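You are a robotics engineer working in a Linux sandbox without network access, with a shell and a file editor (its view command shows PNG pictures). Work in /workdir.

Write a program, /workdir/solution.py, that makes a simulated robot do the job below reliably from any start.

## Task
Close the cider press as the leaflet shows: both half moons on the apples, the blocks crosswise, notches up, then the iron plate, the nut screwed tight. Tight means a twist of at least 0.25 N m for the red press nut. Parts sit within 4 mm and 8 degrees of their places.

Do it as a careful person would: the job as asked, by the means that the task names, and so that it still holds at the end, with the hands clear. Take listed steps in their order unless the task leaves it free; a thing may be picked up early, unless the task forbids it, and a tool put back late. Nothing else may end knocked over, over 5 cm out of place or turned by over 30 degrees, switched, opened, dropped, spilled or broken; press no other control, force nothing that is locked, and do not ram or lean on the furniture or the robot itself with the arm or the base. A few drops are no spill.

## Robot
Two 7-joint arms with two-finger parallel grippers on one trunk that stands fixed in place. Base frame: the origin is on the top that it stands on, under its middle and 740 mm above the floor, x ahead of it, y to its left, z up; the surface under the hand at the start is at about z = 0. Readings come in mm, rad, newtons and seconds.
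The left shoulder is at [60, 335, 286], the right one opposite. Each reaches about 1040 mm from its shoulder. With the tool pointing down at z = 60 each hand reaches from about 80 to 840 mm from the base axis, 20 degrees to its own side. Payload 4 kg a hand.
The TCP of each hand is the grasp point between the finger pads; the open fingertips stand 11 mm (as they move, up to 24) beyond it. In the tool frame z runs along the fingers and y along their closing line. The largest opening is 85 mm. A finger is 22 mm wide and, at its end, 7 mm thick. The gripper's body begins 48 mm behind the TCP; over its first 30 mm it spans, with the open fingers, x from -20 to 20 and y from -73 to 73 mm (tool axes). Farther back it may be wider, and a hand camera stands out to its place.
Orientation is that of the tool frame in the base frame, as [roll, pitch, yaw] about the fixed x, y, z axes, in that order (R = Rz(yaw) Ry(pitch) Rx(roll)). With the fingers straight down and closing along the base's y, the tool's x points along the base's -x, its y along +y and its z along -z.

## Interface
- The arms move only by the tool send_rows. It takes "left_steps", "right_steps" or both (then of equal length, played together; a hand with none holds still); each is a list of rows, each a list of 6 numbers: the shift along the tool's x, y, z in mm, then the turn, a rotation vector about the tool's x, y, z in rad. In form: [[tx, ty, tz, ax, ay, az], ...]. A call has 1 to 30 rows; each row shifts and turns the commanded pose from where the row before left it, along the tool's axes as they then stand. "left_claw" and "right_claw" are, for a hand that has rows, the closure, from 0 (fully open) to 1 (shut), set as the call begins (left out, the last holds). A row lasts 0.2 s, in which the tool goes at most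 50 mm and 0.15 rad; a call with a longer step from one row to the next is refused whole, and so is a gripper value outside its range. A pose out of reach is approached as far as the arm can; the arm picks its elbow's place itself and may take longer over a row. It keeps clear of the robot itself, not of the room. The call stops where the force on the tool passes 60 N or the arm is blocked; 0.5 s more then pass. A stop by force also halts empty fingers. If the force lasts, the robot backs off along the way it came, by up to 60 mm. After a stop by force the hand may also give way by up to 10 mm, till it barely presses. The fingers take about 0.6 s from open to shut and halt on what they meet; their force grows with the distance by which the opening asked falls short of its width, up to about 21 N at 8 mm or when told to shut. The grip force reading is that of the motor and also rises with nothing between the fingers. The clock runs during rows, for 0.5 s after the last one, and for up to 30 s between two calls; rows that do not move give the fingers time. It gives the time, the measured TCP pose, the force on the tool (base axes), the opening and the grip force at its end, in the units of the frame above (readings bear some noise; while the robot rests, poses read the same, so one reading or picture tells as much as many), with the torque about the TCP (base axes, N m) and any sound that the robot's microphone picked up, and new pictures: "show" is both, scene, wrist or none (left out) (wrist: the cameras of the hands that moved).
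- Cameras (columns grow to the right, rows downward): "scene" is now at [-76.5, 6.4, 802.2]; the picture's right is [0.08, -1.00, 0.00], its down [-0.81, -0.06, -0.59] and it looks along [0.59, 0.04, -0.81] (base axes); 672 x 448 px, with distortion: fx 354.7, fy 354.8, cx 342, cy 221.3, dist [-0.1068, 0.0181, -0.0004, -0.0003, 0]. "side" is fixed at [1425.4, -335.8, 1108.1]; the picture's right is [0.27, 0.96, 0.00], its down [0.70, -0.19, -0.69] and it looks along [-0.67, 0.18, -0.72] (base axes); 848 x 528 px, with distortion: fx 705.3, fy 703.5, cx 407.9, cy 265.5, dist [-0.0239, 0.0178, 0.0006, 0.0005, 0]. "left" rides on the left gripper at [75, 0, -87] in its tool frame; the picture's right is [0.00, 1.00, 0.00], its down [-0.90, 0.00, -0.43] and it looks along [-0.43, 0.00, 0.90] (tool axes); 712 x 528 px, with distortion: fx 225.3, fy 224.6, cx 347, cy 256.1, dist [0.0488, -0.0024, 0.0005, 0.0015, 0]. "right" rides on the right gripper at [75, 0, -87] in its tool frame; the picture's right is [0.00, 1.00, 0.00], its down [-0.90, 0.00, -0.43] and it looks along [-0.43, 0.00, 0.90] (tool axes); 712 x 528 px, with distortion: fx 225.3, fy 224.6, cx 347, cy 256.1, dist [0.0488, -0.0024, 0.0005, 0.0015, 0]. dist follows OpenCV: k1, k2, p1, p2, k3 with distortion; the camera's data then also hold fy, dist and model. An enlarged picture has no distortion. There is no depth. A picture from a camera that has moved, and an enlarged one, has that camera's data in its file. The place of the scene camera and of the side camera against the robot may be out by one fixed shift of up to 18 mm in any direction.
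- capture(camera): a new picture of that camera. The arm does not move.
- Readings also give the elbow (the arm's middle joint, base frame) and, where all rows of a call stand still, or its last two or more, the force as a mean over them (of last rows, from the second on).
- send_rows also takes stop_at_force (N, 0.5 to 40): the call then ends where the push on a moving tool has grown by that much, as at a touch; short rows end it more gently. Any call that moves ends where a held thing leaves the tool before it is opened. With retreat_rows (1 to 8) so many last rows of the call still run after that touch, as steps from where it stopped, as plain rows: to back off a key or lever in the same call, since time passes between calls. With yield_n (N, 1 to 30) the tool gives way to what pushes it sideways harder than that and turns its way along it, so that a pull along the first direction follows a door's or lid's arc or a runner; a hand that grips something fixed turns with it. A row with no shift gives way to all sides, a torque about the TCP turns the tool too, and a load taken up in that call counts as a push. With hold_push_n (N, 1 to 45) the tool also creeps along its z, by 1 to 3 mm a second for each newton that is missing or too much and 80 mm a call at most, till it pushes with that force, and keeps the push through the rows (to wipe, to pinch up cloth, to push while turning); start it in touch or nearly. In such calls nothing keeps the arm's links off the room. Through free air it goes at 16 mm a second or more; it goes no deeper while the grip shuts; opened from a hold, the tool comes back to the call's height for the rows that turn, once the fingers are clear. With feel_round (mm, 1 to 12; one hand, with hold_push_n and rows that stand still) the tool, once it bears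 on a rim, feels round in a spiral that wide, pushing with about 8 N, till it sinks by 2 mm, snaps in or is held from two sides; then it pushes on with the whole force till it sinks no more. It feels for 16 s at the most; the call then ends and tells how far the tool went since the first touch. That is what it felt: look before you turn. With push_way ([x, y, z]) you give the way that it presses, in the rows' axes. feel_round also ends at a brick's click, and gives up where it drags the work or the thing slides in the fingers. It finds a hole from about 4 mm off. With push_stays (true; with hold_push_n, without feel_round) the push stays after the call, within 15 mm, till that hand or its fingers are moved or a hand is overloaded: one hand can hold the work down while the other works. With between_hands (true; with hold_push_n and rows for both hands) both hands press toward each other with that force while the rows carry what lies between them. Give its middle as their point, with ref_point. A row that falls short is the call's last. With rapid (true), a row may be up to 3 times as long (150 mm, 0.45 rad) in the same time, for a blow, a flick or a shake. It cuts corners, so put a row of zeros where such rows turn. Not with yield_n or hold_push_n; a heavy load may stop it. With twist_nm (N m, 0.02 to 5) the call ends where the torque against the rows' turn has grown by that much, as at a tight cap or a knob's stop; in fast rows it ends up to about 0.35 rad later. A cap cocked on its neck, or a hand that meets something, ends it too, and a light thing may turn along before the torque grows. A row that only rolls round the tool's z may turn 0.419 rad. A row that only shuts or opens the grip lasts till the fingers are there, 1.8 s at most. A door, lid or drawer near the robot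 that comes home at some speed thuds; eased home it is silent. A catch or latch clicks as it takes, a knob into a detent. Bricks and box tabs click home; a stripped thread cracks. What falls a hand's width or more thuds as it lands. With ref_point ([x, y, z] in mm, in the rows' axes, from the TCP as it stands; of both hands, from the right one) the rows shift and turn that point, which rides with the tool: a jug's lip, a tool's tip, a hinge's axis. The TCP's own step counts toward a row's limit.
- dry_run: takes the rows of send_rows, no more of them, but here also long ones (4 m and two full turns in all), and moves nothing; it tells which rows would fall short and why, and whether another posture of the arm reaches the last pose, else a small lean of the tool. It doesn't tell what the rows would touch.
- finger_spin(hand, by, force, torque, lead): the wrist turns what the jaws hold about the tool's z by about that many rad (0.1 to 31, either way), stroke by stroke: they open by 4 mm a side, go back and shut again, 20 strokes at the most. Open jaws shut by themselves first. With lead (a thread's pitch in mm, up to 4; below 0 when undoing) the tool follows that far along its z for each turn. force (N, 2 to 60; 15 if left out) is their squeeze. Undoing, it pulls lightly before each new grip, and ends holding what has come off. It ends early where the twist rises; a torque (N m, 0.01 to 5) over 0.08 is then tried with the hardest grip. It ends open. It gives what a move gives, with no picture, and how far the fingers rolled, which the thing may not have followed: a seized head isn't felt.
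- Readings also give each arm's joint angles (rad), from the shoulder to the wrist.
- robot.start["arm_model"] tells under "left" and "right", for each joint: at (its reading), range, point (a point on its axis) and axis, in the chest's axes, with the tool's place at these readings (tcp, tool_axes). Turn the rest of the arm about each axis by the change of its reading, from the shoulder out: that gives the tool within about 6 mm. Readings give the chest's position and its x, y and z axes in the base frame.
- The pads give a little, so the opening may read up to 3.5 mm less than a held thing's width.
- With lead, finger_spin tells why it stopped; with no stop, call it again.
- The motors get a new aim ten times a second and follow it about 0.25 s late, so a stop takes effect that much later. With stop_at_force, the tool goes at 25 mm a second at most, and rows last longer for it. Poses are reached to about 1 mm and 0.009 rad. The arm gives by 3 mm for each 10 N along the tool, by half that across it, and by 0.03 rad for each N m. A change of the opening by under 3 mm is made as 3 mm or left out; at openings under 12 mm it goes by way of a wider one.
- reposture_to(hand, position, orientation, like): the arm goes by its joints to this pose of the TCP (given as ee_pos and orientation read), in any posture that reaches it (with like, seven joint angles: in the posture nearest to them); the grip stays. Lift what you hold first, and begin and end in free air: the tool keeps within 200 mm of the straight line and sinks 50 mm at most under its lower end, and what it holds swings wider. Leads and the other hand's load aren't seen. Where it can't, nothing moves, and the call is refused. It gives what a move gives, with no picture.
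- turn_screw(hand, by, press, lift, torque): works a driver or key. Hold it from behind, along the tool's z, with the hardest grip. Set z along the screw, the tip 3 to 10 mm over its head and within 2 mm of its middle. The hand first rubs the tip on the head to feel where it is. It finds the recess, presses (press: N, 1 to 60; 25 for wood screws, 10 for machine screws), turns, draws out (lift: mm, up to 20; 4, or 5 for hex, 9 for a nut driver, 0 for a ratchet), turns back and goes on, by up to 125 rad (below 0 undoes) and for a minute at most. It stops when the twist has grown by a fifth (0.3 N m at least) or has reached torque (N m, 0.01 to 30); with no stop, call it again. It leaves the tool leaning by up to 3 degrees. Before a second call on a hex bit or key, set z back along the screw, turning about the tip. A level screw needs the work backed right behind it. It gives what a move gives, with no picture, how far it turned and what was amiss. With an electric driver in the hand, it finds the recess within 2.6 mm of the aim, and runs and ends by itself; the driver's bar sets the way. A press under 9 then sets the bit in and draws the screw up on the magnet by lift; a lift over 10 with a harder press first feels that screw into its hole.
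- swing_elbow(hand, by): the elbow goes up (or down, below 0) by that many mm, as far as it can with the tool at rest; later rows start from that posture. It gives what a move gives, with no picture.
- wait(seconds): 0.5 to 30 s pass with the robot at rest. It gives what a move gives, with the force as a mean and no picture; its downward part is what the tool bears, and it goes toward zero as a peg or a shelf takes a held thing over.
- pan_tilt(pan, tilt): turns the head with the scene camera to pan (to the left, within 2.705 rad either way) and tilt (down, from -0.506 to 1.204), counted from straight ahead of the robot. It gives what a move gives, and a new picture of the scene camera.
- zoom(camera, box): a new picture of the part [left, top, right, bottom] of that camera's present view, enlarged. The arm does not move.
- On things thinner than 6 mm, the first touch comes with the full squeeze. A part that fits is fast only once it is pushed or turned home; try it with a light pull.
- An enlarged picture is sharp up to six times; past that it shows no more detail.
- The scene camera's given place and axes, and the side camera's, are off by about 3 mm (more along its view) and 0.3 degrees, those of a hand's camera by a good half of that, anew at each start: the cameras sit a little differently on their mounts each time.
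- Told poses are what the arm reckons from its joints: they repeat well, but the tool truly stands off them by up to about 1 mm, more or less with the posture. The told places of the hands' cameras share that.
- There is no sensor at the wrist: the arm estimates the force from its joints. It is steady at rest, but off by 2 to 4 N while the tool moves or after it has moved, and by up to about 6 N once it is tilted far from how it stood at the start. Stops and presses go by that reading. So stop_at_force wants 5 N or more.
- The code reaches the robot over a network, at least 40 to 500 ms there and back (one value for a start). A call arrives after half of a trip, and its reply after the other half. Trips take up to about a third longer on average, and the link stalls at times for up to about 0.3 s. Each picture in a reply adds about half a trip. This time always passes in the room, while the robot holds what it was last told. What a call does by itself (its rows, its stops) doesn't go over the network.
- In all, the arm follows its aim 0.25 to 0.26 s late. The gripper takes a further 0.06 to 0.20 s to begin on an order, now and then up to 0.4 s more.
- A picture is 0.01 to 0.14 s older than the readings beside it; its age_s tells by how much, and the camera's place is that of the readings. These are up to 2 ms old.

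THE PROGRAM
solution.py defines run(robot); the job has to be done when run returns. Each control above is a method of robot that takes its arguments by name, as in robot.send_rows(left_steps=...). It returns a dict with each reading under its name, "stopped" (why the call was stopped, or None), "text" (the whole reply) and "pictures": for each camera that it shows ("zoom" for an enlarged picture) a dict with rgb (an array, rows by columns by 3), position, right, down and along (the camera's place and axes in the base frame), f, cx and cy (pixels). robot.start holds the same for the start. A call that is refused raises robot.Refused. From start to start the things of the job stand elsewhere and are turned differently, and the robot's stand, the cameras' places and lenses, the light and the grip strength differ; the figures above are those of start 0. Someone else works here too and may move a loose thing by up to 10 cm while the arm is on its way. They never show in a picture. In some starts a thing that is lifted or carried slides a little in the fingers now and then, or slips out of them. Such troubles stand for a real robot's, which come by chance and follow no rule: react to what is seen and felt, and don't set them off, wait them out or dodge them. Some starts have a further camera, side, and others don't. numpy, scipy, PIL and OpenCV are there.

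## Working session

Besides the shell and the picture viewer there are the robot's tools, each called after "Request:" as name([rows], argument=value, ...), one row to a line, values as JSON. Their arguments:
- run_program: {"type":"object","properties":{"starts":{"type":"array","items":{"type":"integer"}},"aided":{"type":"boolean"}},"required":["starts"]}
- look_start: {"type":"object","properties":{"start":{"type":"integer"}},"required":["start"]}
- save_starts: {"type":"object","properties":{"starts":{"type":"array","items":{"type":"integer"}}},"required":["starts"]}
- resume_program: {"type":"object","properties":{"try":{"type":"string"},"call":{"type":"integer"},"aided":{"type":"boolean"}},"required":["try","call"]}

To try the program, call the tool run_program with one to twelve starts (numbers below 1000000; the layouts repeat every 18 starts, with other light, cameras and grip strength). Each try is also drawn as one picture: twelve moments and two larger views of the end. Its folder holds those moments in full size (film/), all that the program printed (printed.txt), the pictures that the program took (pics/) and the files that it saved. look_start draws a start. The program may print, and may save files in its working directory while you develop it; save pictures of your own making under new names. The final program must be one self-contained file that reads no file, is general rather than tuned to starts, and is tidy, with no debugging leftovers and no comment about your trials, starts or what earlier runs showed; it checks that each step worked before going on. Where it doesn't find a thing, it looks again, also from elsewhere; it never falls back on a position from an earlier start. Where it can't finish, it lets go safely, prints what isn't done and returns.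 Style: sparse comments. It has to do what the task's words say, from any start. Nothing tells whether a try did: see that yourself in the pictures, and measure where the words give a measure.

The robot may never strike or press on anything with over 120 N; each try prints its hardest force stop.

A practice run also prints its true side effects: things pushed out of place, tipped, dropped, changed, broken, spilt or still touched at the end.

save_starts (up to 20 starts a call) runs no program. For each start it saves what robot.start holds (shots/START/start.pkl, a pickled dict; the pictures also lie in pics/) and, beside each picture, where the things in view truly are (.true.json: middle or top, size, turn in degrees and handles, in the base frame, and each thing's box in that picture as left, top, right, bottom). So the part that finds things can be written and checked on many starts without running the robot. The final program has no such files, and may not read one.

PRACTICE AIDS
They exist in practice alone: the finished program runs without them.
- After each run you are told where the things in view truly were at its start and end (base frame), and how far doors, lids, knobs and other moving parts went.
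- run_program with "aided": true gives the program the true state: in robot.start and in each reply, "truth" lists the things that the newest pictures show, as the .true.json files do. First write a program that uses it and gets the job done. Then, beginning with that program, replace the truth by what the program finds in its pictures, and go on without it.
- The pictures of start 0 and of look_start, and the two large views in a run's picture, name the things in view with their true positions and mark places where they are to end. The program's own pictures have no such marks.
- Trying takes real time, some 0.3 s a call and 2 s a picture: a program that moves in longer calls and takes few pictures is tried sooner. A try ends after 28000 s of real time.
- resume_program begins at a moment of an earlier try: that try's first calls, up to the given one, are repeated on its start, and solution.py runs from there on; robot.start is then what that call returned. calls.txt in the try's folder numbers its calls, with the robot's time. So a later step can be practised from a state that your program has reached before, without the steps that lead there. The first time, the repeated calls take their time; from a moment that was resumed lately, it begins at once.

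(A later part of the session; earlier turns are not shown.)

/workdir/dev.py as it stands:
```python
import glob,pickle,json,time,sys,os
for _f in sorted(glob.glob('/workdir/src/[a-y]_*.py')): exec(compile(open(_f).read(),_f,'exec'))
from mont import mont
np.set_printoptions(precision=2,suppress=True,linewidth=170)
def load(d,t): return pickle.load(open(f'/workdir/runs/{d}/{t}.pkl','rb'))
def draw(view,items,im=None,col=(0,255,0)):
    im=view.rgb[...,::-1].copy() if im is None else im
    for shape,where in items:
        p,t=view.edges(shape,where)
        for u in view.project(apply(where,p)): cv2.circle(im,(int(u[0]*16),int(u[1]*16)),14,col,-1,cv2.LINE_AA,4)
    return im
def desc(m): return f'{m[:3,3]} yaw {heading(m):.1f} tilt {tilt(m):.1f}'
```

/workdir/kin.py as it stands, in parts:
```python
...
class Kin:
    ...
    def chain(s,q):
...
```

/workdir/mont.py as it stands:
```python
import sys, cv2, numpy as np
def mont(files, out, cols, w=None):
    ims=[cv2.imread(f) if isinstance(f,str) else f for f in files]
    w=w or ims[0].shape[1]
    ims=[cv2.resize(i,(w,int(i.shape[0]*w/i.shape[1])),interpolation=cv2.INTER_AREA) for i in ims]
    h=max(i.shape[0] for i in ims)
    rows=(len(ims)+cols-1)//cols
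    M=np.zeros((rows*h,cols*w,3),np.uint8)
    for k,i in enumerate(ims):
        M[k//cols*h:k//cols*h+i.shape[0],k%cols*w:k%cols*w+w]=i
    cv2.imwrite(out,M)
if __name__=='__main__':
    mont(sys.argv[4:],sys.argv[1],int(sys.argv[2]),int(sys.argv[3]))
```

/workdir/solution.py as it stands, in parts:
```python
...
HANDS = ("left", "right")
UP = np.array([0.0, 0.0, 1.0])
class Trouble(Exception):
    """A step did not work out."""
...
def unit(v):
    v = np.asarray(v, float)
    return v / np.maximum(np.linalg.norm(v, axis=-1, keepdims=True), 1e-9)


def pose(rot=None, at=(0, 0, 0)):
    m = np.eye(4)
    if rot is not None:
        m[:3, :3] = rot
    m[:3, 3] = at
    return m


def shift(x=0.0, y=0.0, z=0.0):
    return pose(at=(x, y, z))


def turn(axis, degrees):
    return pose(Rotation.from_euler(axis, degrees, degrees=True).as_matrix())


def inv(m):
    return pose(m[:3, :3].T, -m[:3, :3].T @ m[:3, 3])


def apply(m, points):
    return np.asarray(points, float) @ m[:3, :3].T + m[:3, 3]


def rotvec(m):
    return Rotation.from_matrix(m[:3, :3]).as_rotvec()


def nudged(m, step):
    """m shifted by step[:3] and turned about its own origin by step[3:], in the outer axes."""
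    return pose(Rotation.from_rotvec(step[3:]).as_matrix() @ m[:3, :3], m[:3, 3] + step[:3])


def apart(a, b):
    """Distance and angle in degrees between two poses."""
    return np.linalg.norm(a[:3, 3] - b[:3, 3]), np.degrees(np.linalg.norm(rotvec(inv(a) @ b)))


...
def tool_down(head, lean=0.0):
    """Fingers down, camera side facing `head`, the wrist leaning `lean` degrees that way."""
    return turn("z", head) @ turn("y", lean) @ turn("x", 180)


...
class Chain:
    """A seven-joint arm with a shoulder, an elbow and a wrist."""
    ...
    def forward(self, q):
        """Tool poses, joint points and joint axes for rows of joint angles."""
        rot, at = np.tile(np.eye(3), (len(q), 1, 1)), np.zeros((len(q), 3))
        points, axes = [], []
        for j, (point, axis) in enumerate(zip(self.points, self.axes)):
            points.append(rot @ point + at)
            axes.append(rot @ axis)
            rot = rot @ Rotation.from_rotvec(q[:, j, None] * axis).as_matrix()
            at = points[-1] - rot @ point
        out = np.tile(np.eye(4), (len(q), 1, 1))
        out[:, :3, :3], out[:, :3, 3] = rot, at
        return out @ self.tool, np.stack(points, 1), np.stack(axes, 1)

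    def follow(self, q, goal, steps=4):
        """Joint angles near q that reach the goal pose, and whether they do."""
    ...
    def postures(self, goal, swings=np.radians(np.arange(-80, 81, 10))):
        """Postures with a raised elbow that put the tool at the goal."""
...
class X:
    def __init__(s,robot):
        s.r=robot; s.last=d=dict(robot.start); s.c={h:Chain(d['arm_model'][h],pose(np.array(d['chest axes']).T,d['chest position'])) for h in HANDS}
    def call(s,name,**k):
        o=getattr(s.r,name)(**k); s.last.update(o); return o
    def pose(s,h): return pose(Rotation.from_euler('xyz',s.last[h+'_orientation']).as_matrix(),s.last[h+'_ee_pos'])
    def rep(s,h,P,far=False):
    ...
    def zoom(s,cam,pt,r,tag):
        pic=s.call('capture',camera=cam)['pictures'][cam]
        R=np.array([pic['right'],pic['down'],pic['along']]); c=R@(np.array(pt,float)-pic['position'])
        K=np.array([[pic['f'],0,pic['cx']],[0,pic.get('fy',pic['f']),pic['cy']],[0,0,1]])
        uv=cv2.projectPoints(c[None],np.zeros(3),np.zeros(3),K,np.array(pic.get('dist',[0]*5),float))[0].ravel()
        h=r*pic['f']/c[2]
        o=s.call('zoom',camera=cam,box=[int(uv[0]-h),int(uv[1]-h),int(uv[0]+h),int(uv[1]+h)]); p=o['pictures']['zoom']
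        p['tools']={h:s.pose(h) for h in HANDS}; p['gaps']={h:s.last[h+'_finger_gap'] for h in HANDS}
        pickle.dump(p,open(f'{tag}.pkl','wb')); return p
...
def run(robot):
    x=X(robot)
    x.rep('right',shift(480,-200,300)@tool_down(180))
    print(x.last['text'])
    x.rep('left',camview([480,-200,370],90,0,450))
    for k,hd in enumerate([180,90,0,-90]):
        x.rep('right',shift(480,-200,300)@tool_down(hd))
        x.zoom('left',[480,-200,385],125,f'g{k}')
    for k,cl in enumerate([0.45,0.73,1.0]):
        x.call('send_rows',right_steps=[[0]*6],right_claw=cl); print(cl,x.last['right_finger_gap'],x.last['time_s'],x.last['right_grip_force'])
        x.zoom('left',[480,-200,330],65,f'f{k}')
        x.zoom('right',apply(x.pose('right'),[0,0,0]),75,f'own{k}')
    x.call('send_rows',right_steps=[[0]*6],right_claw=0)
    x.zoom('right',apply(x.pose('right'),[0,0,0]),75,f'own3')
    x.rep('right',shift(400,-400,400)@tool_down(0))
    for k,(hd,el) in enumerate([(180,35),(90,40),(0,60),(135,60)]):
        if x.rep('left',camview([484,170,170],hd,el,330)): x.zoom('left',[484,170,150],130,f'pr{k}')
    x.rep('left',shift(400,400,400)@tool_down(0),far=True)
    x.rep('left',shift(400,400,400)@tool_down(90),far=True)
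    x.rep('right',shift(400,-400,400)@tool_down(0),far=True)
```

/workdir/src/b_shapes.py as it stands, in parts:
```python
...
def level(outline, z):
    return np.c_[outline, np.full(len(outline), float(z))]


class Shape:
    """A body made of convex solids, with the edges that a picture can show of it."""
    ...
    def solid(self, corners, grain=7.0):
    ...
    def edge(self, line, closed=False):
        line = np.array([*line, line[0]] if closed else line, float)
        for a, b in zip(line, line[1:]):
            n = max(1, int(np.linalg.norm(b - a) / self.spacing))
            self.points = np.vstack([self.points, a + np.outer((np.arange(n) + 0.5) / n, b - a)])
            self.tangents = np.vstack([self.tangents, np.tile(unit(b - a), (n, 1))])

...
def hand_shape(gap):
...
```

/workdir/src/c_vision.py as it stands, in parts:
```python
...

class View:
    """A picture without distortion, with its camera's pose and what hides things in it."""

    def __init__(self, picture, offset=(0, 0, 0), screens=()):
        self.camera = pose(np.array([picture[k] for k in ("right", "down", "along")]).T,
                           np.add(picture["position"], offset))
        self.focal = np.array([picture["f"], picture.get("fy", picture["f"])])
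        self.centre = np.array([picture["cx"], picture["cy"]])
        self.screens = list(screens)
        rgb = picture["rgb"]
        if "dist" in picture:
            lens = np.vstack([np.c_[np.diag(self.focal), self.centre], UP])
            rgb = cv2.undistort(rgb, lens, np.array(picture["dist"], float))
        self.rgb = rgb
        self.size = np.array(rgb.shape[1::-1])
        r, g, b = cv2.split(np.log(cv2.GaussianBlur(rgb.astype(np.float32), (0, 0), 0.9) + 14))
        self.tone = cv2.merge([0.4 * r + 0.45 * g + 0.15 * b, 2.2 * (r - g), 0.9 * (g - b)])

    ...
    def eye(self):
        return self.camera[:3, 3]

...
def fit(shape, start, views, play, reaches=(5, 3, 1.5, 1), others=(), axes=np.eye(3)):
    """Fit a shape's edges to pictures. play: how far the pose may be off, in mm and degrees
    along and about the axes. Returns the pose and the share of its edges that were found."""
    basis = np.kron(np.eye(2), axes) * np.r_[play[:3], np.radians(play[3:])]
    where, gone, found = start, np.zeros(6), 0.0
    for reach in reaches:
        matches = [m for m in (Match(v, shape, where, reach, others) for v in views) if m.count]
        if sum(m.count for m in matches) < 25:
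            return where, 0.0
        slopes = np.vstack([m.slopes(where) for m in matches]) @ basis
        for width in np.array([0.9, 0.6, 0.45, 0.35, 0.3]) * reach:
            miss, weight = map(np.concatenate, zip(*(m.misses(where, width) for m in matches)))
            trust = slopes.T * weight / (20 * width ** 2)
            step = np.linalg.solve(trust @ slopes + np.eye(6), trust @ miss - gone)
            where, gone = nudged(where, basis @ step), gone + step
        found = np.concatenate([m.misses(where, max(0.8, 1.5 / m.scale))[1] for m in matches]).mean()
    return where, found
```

View /workdir/tmp/a.png

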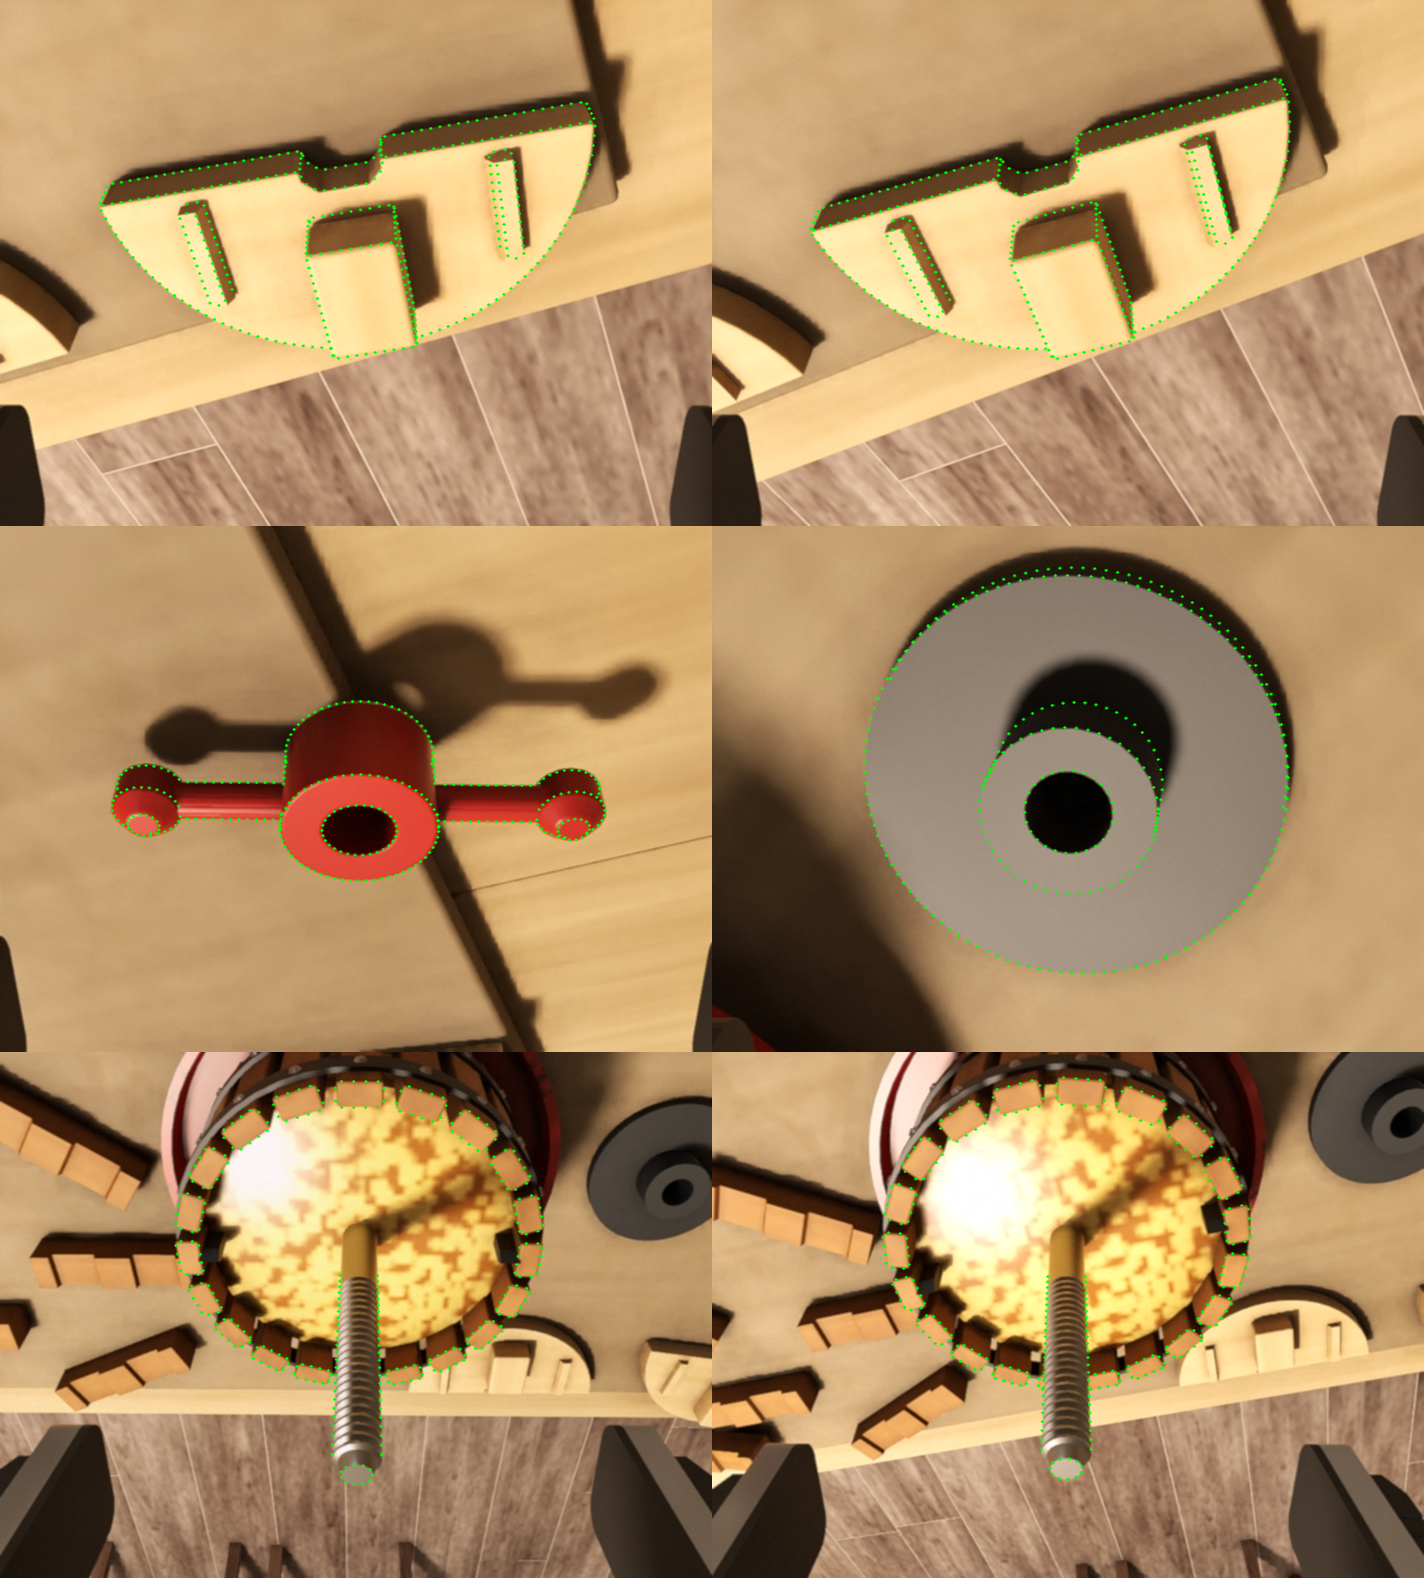

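```bash
cd /workdir; cat > t4.py <<'E'
from dev import *
def truth(s):
    th={}
    for f in glob.glob(f'shots/{s}/pics/*.true.json'):
        for t in json.load(open(f))['things']: th[(t['name'],tuple(t['centre']))]=t
    return list(th.values())
if __name__=='__main__':
  allp=[]
  for s in range(18):
    th=truth(s); p=[t for t in th if t['name']=='cider press'][0]
    P=shift(*p['centre'][:2])@turn('z',p['yaw'])@shift(0,9)
    for t in th:
        L=inv(P)@shift(*t['centre'][:2])@turn('z',t['yaw'])
        if t['name']=='leaflet': print(s,apply(L,[[-210,-96,0],[210,-96,0],[-210,38,0],[210,38,0]])[:,:2].round().ravel())
        elif t['name'] not in('press board','cider press'): allp.append((t['name'],*L[:2,3]))
  for n in set(a[0] for a in allp):
    a=np.array([x[1:] for x in allp if x[0]==n]); print(n,a.min(0),a.max(0))
E
python3 t4.py
cat > src/d_motion.py <<'E'
# ---------------------------------------------------------------- moving

def wedge_shape():
    """The room behind the board that is left to the leaflet."""
    s = Shape()
    s.solid(np.vstack([box((-620, 60), (130, 520), (0,)), box((-620, 60), (260, 520), (275,))]), 0)
    return s


def board_shape():
    s = Shape(8.0)
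    s.solid(np.vstack([level(BOARD, -20), level(BOARD, BOARD_TOP)]), 0)
    s.edge(level(BOARD, BOARD_TOP), closed=True)
    return s


SHAPES.update(leaflet=wedge_shape(), board=board_shape())
HAND_SHAPES = {}


def hand(gap):
    gap = int(round(gap))
    if gap not in HAND_SHAPES:
        HAND_SHAPES[gap] = hand_shape(gap)
    return HAND_SHAPES[gap]


class Room:
    """The solids that a move has to keep clear of."""

    FAR = 30.0

    def __init__(self, bodies):
        self.solids = []
        for shape, where in bodies:
            for planes, corners in shape.hulls:
                normals, corners = planes[:, :3] @ where[:3, :3].T, apply(where, corners)
                self.solids.append((normals.T, planes[:, 3] - normals @ where[:3, 3],
                                    corners.min(0), corners.max(0)))

    def clearance(self, points, radius=0.0):
        """The least distance of the points from the table and the solids, at most FAR."""
        least = min(self.FAR + radius, points[:, 2].min())
        low, high = points.min(0), points.max(0)
        for normals, offsets, a, b in self.solids:
            pad = max(least, 0)
            if (low < b + pad).all() and (high > a - pad).all():
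                near = points[points[:, 2] < b[2] + pad]
                near = near[((near > a - pad) & (near < b + pad)).all(1)]
                if len(near):
                    least = min(least, (near @ normals + offsets).max(1).min())
        return least - radius


def between(a, b, shift_step, turn_step):
    """Poses from a (left out) to b in steps no longer than these mm and rad."""
    step = np.r_[b[:3, 3] - a[:3, 3], rotvec(b @ inv(a))]
    n = int(max(np.linalg.norm(step[:3]) / shift_step, np.linalg.norm(step[3:]) / turn_step)) + 1
    return [nudged(a, step * k / n) for k in range(1, n + 1)]


def link_points(joints, tool):
    """Points along the arm from above the shoulder to the back of the hand."""
    line = [0.5 * (joints[1] + joints[3]), joints[3], joints[5], apply(tool, (0, 0, -215))]
    return np.vstack([np.linspace(a, b, n) for a, b, n in zip(line, line[1:], (5, 8, 4))])


class Arm:
    """One arm with its gripper and camera."""

    LINK = 50.0
    CAMERA = np.array([75.0, 0.0, -88.0])

    def __init__(self, name, robot, readings):
        self.name, self.robot, self.readings = name, robot, readings
        chest = pose(np.array(readings["chest axes"]).T, readings["chest position"])
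        self.chain = Chain(readings["arm_model"][name], chest)
        self.side = np.sign(self.chain.shoulder[1])
        self.camera_offset = np.zeros(3)
        self.other = None
        self.load = None

    def call(self, control, **arguments):
        reply = getattr(self.robot, control)(**arguments)
        self.readings.update(reply)
        return reply

    def read(self, what):
        return np.array(self.readings[f"{self.name}_{what}"], float)

    @property
    def tool(self):
        return pose(Rotation.from_euler("xyz", self.read("orientation")).as_matrix(), self.read("ee_pos"))

    @property
    def gap(self):
        return float(self.read("finger_gap"))

    @property
    def joints(self):
        return self.read("joint angles")

    def outline(self):
        return link_points(self.chain.forward(self.joints[None])[1][0], self.tool)

    # -- planning

    def posture(self, goal):
        """The most comfortable posture at a pose, and its strain; None if there is none."""
        q = self.chain.postures(goal)
        q = q[(np.abs(q[:, 2]) < 1.9) & (np.abs(q[:, 4]) < 2.2) & (q[:, 5] > 0.1)]
        if not len(q):
            return None, np.inf
        elbow = self.chain.forward(q)[1][:, 3, 2]
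        slack = self.chain.slack(q * (1, 1, 1, 0, 1, 1, 1) + (0, 0, 0, 1, 0, 0, 0))
        bend = np.minimum(q[:, 3] - 0.2, self.chain.high[3] - q[:, 3])
        strain = ((elbow.max() - elbow) / 60 + 12 * np.maximum(0.35 - slack, 0)
                  + 6 * np.maximum(0.3 - bend, 0) + 0.1 * np.abs(q[:, 2]))
        strain[(slack < 0.1) | (bend < 0.05) | (elbow < 330)] = np.inf
        best = strain.argmin()
        return (q[best] if np.isfinite(strain[best]) else None), strain[best]

    def skin(self, gap=None):
        """Points on the hand and on what it holds, in the tool frame."""
        points = hand(self.gap if gap is None else gap).skin
        return points if self.load is None else np.vstack([points, apply(self.load[1], self.load[0].skin)])

    def arm_clearance(self, q, room):
        tools, joints, _ = self.chain.forward(q)
        links = np.vstack([link_points(j, t) for j, t in zip(joints, tools)])
        hands = np.vstack([apply(t, [(0, 0, -40), (30, 0, -110)]) for t in tools])
        other = np.vstack([self.other.outline(), apply(self.other.tool, [(0, 0, -40), (30, 0, -110)])])
        bases = [(*arm.chain.shoulder[:2], z) for arm in (self, self.other) for z in (50, 150, 250, 300)]
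        mast = [(-60, 0, z) for z in range(50, 900, 80)]
        ours = np.vstack([links, hands])
        body = np.linalg.norm(ours[:, None] - np.vstack([other, bases, mast]), axis=2).min() - 150
        return min(room.clearance(links, self.LINK), body)

    def passage(self, stations, room, margin, skin):
        """Tool poses along straight joint moves through the stations; None if they aren't clear."""
        q = [stations[0]]
        for a, b in zip(stations, stations[1:]):
            q.extend(np.linspace(a, b, int(np.abs(b - a).max() / 0.03) + 2)[1:])
        q = np.array(q)
        if self.arm_clearance(q[::-4], room) < min(10, self.arm_clearance(q[[0, -1]], room) - 3):
            return None
        tools = self.chain.forward(q)[0]
        for stride in (8, 1):
            for k in range(0, len(tools), 6 * stride):
                points = np.vstack([apply(t, skin) for t in tools[k:k + 6 * stride:stride]])
                if room.clearance(points) < margin:
                    return None
        return list(tools)

    def route(self, goal, room, gap=None):
        """Tool poses that lead to the goal clear of everything; None if no way is found."""
        end, _ = self.posture(goal)
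        if end is None:
            return None
        start, here, skin = self.joints, self.tool, self.skin(gap)
        margin = min(16, *(room.clearance(apply(t, skin)) - 2 for t in (here, goal)))

        def raised(tool, q, height):
            inward = unit((self.chain.shoulder - tool[:3, 3]) * (1, 1, 0))
            for pull in (0, 0.3, 0.7):
                up, there = self.chain.follow(q[None], pose(at=height * (UP + pull * inward)) @ tool, 8)
                if there[0] and self.chain.slack(up)[0] > 0.05:
                    return up[0]
            return q

        for rise, drop in sorted(itertools.product((0, 50, 110, 180, 260, 340), repeat=2), key=sum):
            a, b = raised(here, start, rise), raised(goal, end, drop)
            path = self.passage([start, a, b, end], room, margin, skin)
            if path is not None:
                return path + [goal]
        return None

    # -- acting

    def play(self, poses, gap=None, **options):
        """One row for each pose. Returns why the rows were stopped, if they were."""
        if gap is not None:
            options[self.name + "_claw"] = float(np.interp(gap, (0, 23.2, 33.6, 47.2, 85.2), (1, 0.73, 0.607, 0.45, 0)))
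        for k in range(0, len(poses), 30):
            chunk = [self.tool, *poses[k:k + 30]]
            rows = [[*map(float, step[:3, 3]), *map(float, rotvec(step))]
                    for step in (inv(a) @ b for a, b in zip(chunk, chunk[1:]))]
            stopped = self.call("send_rows", **{self.name + "_steps": rows}, **options)["stopped"]
            if stopped:
                return stopped
            if k + 30 < len(poses):
                poses = [*poses[:k + 30], *between(self.tool, poses[k + 30], 45, 0.14), *poses[k + 31:]]
        return None

    def straight(self, goal, step=20.0, **options):
        return self.play(between(self.tool, goal, step, 0.1), **options)

    def travel(self, goal, room, gap=None):
        path = self.route(goal, room, gap)
        if path is None:
            raise Trouble(f"the {self.name} arm finds no clear way")
        pace, swing = (38, 0.13) if self.load is None else (28, 0.11)
        poses = [self.tool]
        for now, ahead in zip(path, path[1:]):
            distance, angle = apart(poses[-1], ahead)
            if distance > pace or np.radians(angle) > swing:
                poses += between(poses[-1], now, 48, 0.145)
        poses += between(poses[-1], goal, pace / 2, swing / 2)
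        stopped = self.play(poses[1:], gap)
        if stopped:
            raise Trouble(f"the {self.name} arm was stopped on its way: {stopped}")

    def picture(self, target=None, radius=None):
        """A view from the hand's camera, enlarged round the target if one is given."""
        if target is None:
            picture = self.call("capture", camera=self.name)["pictures"][self.name]
        else:
            picture = self.call("zoom", camera=self.name, box=self.frame(target, radius))["pictures"]["zoom"]
        tool = self.tool
        return View(picture, tool[:3, :3] @ self.camera_offset, [(hand(self.gap), tool)])

    def frame(self, target, radius):
        lens = self.robot.start["pictures"][self.name]
        mount = inv(pose(Rotation.from_euler("xyz", self.robot.start[self.name + "_orientation"]).as_matrix(),
                         self.robot.start[self.name + "_ee_pos"])) @ camera_pose(lens)
        local = apply(inv(self.tool @ mount), np.atleast_2d(target))
        flat = unit(local)
        around = np.vstack([local + radius * unit(np.cross(flat, axis)) * side
                            for axis in np.eye(3)[:2] for side in (-1, 1)])
        around[:, 2] = np.maximum(around[:, 2], 0.4 * np.linalg.norm(around, axis=1))
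        pixels = cv2.projectPoints(around, np.zeros(3), np.zeros(3), lens_matrix(lens),
                                   np.array(lens["dist"], float))[0][:, 0]
        size = np.array(lens["rgb"].shape[1::-1])
        low = np.clip(pixels.min(0), 0, size - 60)
        return [int(v) for v in (*low, *np.clip(pixels.max(0), low + 60, size))]

    def viewpoint(self, target, distance, room, leans=(0, 12, 24, 36), heads=range(-150, 151, 30)):
        """A tool pose from which the camera looks down at the target."""
        away = np.degrees(np.arctan2(*(target - self.chain.shoulder)[1::-1]))
        options = []
        for lean, toward, head in itertools.product(leans, (180, 135, 225, 90, 270, 0), heads):
            if lean or toward == 180:
                rot = turn("z", away + toward) @ turn("y", lean) @ turn("z", -away - toward) @ tool_down(away + head)
                goal = shift(*target) @ rot @ shift(*(-self.CAMERA - distance * UP))
                options.append((lean / 10 + abs(toward - 180) / 150 + apart(goal, self.tool)[1] / 120, goal))
        best = (np.inf, None)
        for cost, goal in sorted(options, key=lambda o: o[0]):
            if cost > best[0]:
                break
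            q, strain = self.posture(goal)
            if (cost + strain < best[0] and room.clearance(apply(goal, self.skin())) > 20
                    and self.arm_clearance(q[None], room) > 15):
                best = (cost + strain, goal)
        return best[1]


E
python3 - <<'E'
import re
p='/workdir/src/c_vision.py'; s=open(p).read()
s=s.replace('''class View:''','''def camera_pose(picture):
    return pose(np.array([picture[k] for k in ("right", "down", "along")]).T, picture["position"])


def lens_matrix(picture):
    return np.array([[picture["f"], 0, picture["cx"]], [0, picture.get("fy", picture["f"]), picture["cy"]], UP])


class View:''')
s=s.replace('''        self.camera = pose(np.array([picture[k] for k in ("right", "down", "along")]).T,
                           np.add(picture["position"], offset))
        self.focal = np.array([picture["f"], picture.get("fy", picture["f"])])
        self.centre = np.array([picture["cx"], picture["cy"]])
''','''        self.camera = shift(*offset) @ camera_pose(picture)
        lens = lens_matrix(picture)
        self.focal, self.centre = np.diag(lens)[:2], lens[:2, 2]
''')
s=s.replace('''            lens = np.vstack([np.c_[np.diag(self.focal), self.centre], UP])
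''','')
open(p,'w').write(s)
E
cat > collect.py <<'E'
import pickle
np.set_printoptions(precision=2,suppress=True,linewidth=170)
def keep(v,tag,arm):
    pickle.dump(dict(rgb=v.rgb,position=v.eye,right=v.camera[:3,0],down=v.camera[:3,1],along=v.camera[:3,2],f=v.focal[0],fy=v.focal[1],cx=v.centre[0],cy=v.centre[1],tool=arm.tool,gap=arm.gap),open(tag+'.pkl','wb'))
def run(robot):
    rd=dict(robot.start); arms={h:Arm(h,robot,rd) for h in HANDS}
    arms['left'].other,arms['right'].other=arms['right'],arms['left']
    th=robot.start['truth']; pickle.dump(th,open('truth.pkl','wb'))
    p=[t for t in th if t['name']=='cider press'][0]
    P=shift(*p['centre'][:2])@turn('z',p['yaw'])@shift(0,9)
    room=Room([(SHAPES[k],P) for k in('press','board','leaflet')])
    def go(a,G,tag):
        t=rd['time_s']; q,st=a.posture(G)
        try: a.travel(G,room)
        except Trouble as e: print(tag,e); return False
        print(a.name,tag,'dt %.1f'%(rd['time_s']-t),'err',np.array(apart(a.tool,G)),'q',q,'dq',a.joints-q,'strain %.1f'%st,'elbow',a.read('elbow')[2]); return True
    park={h:shift(400,a.side*560,400)@tool_down(0) for h,a in arms.items()}
    for h,a in arms.items():
        q=a.joints
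        if abs(q[2])>1.4 or q[1]<-0.15:
            G=shift(z=60)@a.tool@turn('z',0); q1,_=a.posture(G); t=rd['time_s']
            print('odd',q,q1)
            if q1 is not None and np.abs(q1-q).max()>1.5:
                try: a.call('reposture_to',hand=h,position=list(G[:3,3]),orientation=list(Rotation.from_matrix(G[:3,:3]).as_euler('xyz')),like=list(q1)); print('rep',rd['time_s']-t,a.joints)
                except robot.Refused as e: print(e)
        go(a,park[h],'park')
    for h,a in arms.items():
        for k,(lean,heads) in enumerate([((0,12,24),(0,)),((24,36),(-90,)),((24,36),(90,))]):
            tgt=apply(P,(0,0,RIM)); G=a.viewpoint(tgt,300,room,lean,heads)
            if G is None: print(h,'no view',k); continue
            if go(a,G,f'press{k}'):
                keep(a.picture(tgt,140),f'{h}_press{k}',a)
        tgt=apply(P,(a.side*250,-80,20)); G=a.viewpoint(tgt,480,room)
        if G is not None and go(a,G,'survey'):
            keep(a.picture(tgt,250),f'{h}_survey',a); keep(a.picture(),f'{h}_wide',a)
        go(a,park[h],'park')
E
cat src/[a-d]_*.py collect.py > solution.py
```

```text
1 [-446.  194.  -29.  245. -462.  327.  -45.  378.]
2 [-477.  143.  -58.  172. -486.  276.  -67.  306.]
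4 [-445.  215.  -26.  186. -436.  349.  -17.  320.]
5 [-454.  146.  -34.  154. -457.  280.  -37.  288.]
6 [-447.  264.  -29.  220. -433.  398.  -15.  354.]
7 [-533.  177. -113.  162. -528.  311. -108.  296.]
8 [-434.  169.  -14.  191. -441.  303.  -21.  325.]
9 [-486.  173.  -66.  165. -483.  307.  -63.  299.]
10 [-451.  157.  -31.  157. -451.  291.  -31.  291.]
11 [-417.  194.    2.  231. -428.  328.  -10.  364.]
12 [-471.  207.  -52.  178. -461.  341.  -42.  311.]
13 [-519.  144. -100.  173. -529.  278. -110.  307.]
14 [-516.  173.  -96.  166. -514.  307.  -94.  300.]
16 [-486.  216.  -69.  164. -470.  349.  -53.  297.]
17 [-481.  260.  -73.  159. -448.  391.  -41.  289.]
iron pressure plate [168.29 -56.38] [275.    54.24]
red press nut [ 311.   -192.85] [394.  35.]
oak block [-356.51 -245.17] [-19.68  58.8 ]
half moon plate [   9.19 -224.67] [ 284.96 -167.18]
```

Request:
run_program(starts=[4,8], aided=true)

```text
start 4: the program ran to its end; ended at 61 s after 26 calls; force stops 0; side effects: none; picture: runs/005_start4/film.png
truly, at the start (base frame, mm): cider press middle [505.0, -103.0, 135.0], turned 135.0 degrees; half moon plate middle [603.0, 84.0, 28.0], turned -49.0 degrees; half moon plate middle [456.0, 251.0, 25.0], turned -47.0 degrees; oak block middle [735.0, -50.0, 24.0], turned 177.0 degrees; oak block middle [648.0, -241.0, 24.0], turned 113.0 degrees; oak block middle [668.0, -159.0, 24.0], turned 135.0 degrees; oak block middle [902.0, -195.0, 21.0], turned -24.0 degrees; oak block middle [794.0, -139.0, 24.0], turned 60.0 degrees; oak block middle [710.0, -335.0, 24.0], turned -139.0 degrees; iron pressure plate middle [404.0, 65.0, 25.0], turned 135.0 degrees; red press nut middle [253.0, 156.0, 18.0], turned 64.0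 degrees; leaflet middle [451.0, -481.0, 133.0], turned 131.0 degrees; press board middle [530.0, -78.0, 6.0], turned 135.0 degrees
truly, at the end (base frame, mm): cider press middle [505.0, -103.0, 135.0], turned 135.0 degrees; half moon plate middle [603.0, 84.0, 28.0], turned -49.0 degrees; half moon plate middle [456.0, 251.0, 25.0], turned -47.0 degrees; oak block middle [735.0, -50.0, 24.0], turned 177.0 degrees; oak block middle [648.0, -241.0, 24.0], turned 113.0 degrees; oak block middle [668.0, -159.0, 24.0], turned 135.0 degrees; oak block middle [902.0, -195.0, 21.0], turned -24.0 degrees; oak block middle [794.0, -139.0, 24.0], turned 60.0 degrees; oak block middle [710.0, -335.0, 24.0], turned -139.0 degrees; iron pressure plate middle [404.0, 65.0, 25.0], turned 135.0 degrees; red press nut middle [253.0, 156.0, 18.0], turned 64.0 degrees; leaflet middle [451.0, -481.0, 133.0], turned 131.0 degrees
left park dt 7.5 err [0.67 0.16] q [-0.59  0.23  0.    1.3  -0.    1.62  0.6 ] dq [ 0.46  0.02  0.63  0.01 -0.15  0.01  0.15] strain 0.0 elbow 693.0
odd [-0.83  0.6  -1.55  1.49  0.6   1.62  2.46] [-0.75  0.39 -1.25  1.31  0.38  1.69  2.71]
right park dt 7.6 err [0.93 0.15] q [-0.59  0.23  0.    1.29 -0.    1.62  0.6 ] dq [-0.45  0.06 -0.65 -0.02  0.18  0.01 -0.17] strain 0.0 elbow 690.1
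left press0 dt 7.6 err [0.38 0.32] q [ 0.78  0.59  0.    0.91 -0.    1.65  0.01] dq [ 0.11  0.    0.24  0.   -0.13  0.01  0.08] strain 0.0 elbow 635.0
left press1 dt 3.8 err [0.54 0.35] q [ 0.6   0.27  0.    1.55 -0.1   0.92  1.81] dq [-0.07  0.   -0.09  0.    0.03 -0.01 -0.02] strain 0.0 elbow 692.0
left press2 dt 7.6 err [0.46 0.34] q [ 0.96  0.26  0.    1.55  0.09  0.92 -1.78] dq [ 0.34  0.01  0.45  0.01 -0.19  0.    0.16] strain 0.0 elbow 691.0
left survey dt 2.1 err [0.47 0.33] q [ 0.77  0.17  0.    1.33 -0.    1.64 -1.75] dq [ 0.4   0.01  0.5   0.01 -0.08  0.01  0.09] strain 0.0 elbow 698.9
left park dt 4.1 err [1.   0.26] q [-0.59  0.23  0.    1.3  -0.    1.62  0.6 ] dq [ 0.53  0.03  0.74  0.02 -0.18  0.02  0.19] strain 0.0 elbow 691.0
right press0 dt 3.4 err [1.04 0.29] q [ 0.46  0.25  0.    1.43 -0.    1.47  0.02] dq [-0.6   0.11 -0.88 -0.02  0.28  0.03 -0.27] strain 0.0 elbow 681.0
right press1 dt 3.8 err [0.84 0.2 ] q [ 0.73 -0.03  0.01  1.89  0.13  0.88 -1.87] dq [-0.65  0.01 -0.63 -0.01 -0.02 -0.01  0.03] strain 0.0 elbow 706.1
right press2 dt 5.9 err [1.02 0.35] q [ 0.2  -0.03  0.01  1.89 -0.15  0.88  1.92] dq [-0.28  0.01 -0.28 -0.01 -0.01  0.01  0.01] strain 0.0 elbow 707.1
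right survey dt 2.6 err [0.44 0.13] q [ 0.    0.59 -0.    0.76 -0.03  1.59  1.72] dq [-0.07  0.01 -0.17 -0.    0.11 -0.   -0.05] strain 0.0 elbow 635.1
right park dt 4.7 err [0.57 0.24] q [-0.59  0.23  0.    1.29 -0.    1.62  0.6 ] dq [ 0.16 -0.    0.22  0.01 -0.05 -0.    0.05] strain 0.0 elbow 695.1

start 8: the program ran to its end; ended at 85 s after 26 calls; force stops 0; side effects: none; picture: runs/005_start8/film.png
truly, at the start (base frame, mm): cider press middle [484.0, 170.0, 135.0], turned 90.0 degrees; half moon plate middle [644.0, 275.0, 28.0], turned 90.0 degrees; half moon plate middle [675.0, 439.0, 28.0], turned -99.0 degrees; oak block middle [656.0, -2.0, 24.0], turned -64.0 degrees; oak block middle [475.0, -6.0, 24.0], turned 56.0 degrees; oak block middle [560.0, 15.0, 24.0], turned 90.0 degrees; oak block middle [659.0, -178.0, 24.0], turned 85.0 degrees; oak block middle [615.0, -119.0, 24.0], turned 90.0 degrees; oak block middle [512.0, -136.0, 24.0], turned 36.0 degrees; iron pressure plate middle [498.0, 352.0, 25.0], turned 125.0 degrees; red press nut middle [513.0, 512.0, 24.0], turned 69.0 degrees; press board middle [520.0, 170.0, 6.0], turned 90.0 degrees; leaflet middle [199.0, -59.0, 133.0], turned 93.0 degrees
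truly, at the end (base frame, mm): cider press middle [484.0, 170.0, 135.0], turned 90.0 degrees; half moon plate middle [644.0, 275.0, 28.0], turned 90.0 degrees; half moon plate middle [675.0, 439.0, 28.0], turned -99.0 degrees; oak block middle [656.0, -2.0, 24.0], turned -64.0 degrees; oak block middle [475.0, -6.0, 24.0], turned 56.0 degrees; oak block middle [560.0, 15.0, 24.0], turned 90.0 degrees; oak block middle [659.0, -178.0, 24.0], turned 85.0 degrees; oak block middle [615.0, -119.0, 24.0], turned 90.0 degrees; oak block middle [512.0, -136.0, 24.0], turned 36.0 degrees; iron pressure plate middle [498.0, 352.0, 25.0], turned 125.0 degrees; red press nut middle [513.0, 512.0, 24.0], turned 69.0 degrees
odd [ 2.21 -0.65  1.5   1.64  0.65  1.56  2.4 ] [-0.78  0.41 -1.27  1.42  0.39  1.59  2.69]
rep 8.6 [-0.78  0.4  -1.24  1.42  0.37  1.58  2.71]
left park dt 9.3 err [0.88 0.11] q [-0.59  0.23  0.    1.29 -0.    1.62  0.6 ] dq [-0.29  0.03 -0.4  -0.01  0.1   0.   -0.1 ] strain 0.0 elbow 693.0
right park dt 8.4 err [0.68 0.29] q [-0.59  0.23  0.    1.29 -0.    1.62  0.6 ] dq [ 0.33  0.    0.44  0.01 -0.1   0.    0.1 ] strain 0.0 elbow 694.0
left press0 dt 3.4 err [1.74 0.32] q [ 0.37  0.14  0.01  1.56 -0.    1.44  0.02] dq [-0.58  0.06 -0.71 -0.01  0.13 -0.   -0.14] strain 0.0 elbow 699.0
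left press1 dt 4.9 err [0.49 0.32] q [ 0.06 -0.14  0.02  1.98 -0.17  0.9   1.98] dq [-0.65 -0.   -0.55 -0.02 -0.13  0.04  0.14] strain 0.0 elbow 702.1
left press2 dt 7.3 err [0.59 0.22] q [ 0.68 -0.14  0.01  1.99  0.15  0.9  -1.93] dq [-1.9  -0.58 -0.96 -0.02 -1.01  0.43  1.15] strain 0.0 elbow 598.2
left survey dt 5.2 err [1.51 0.17] q [-0.1   0.31  0.    1.15 -0.    1.68 -0.59] dq [-0.53  0.12 -0.92 -0.02  0.34  0.05 -0.29] strain 0.0 elbow 669.9
left park dt 4.8 err [2.54 0.03] q [-0.59  0.23  0.    1.29 -0.    1.62  0.6 ] dq [-0.71  0.2  -1.17 -0.02  0.4   0.07 -0.38] strain 0.0 elbow 671.1
right press0 dt 8.7 err [0.8 0.5] q [ 0.87  0.68 -0.    0.74  0.    1.73  0.01] dq [ 0.02 -0.    0.08  0.   -0.05  0.    0.02] strain 0.4 elbow 612.9
right press1 dt 4.9 err [0.88 0.28] q [ 1.04  0.33 -0.    1.46  0.08  0.94 -1.76] dq [ 0.29  0.01  0.42  0.01 -0.21  0.01  0.17] strain 0.0 elbow 682.1
right press2 dt 7.6 err [0.28 0.17] q [ 0.7   0.33 -0.    1.45 -0.09  0.95  1.79] dq [-0.17  0.01 -0.24 -0.01  0.12 -0.   -0.1 ] strain 0.0 elbow 682.0
right survey dt 3.6 err [0.33 0.39] q [ 0.32  0.33  0.    1.14 -0.03  1.46  2.25] dq [-0.11  0.   -0.16  0.    0.06 -0.01 -0.04] strain 0.0 elbow 682.9
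right park dt 8.1 err [2.16 0.18] q [-0.59  0.23  0.    1.29 -0.    1.62  0.6 ] dq [ 0.36  0.01  0.49  0.01 -0.11  0.01  0.12] strain 0.0 elbow 694.0
```

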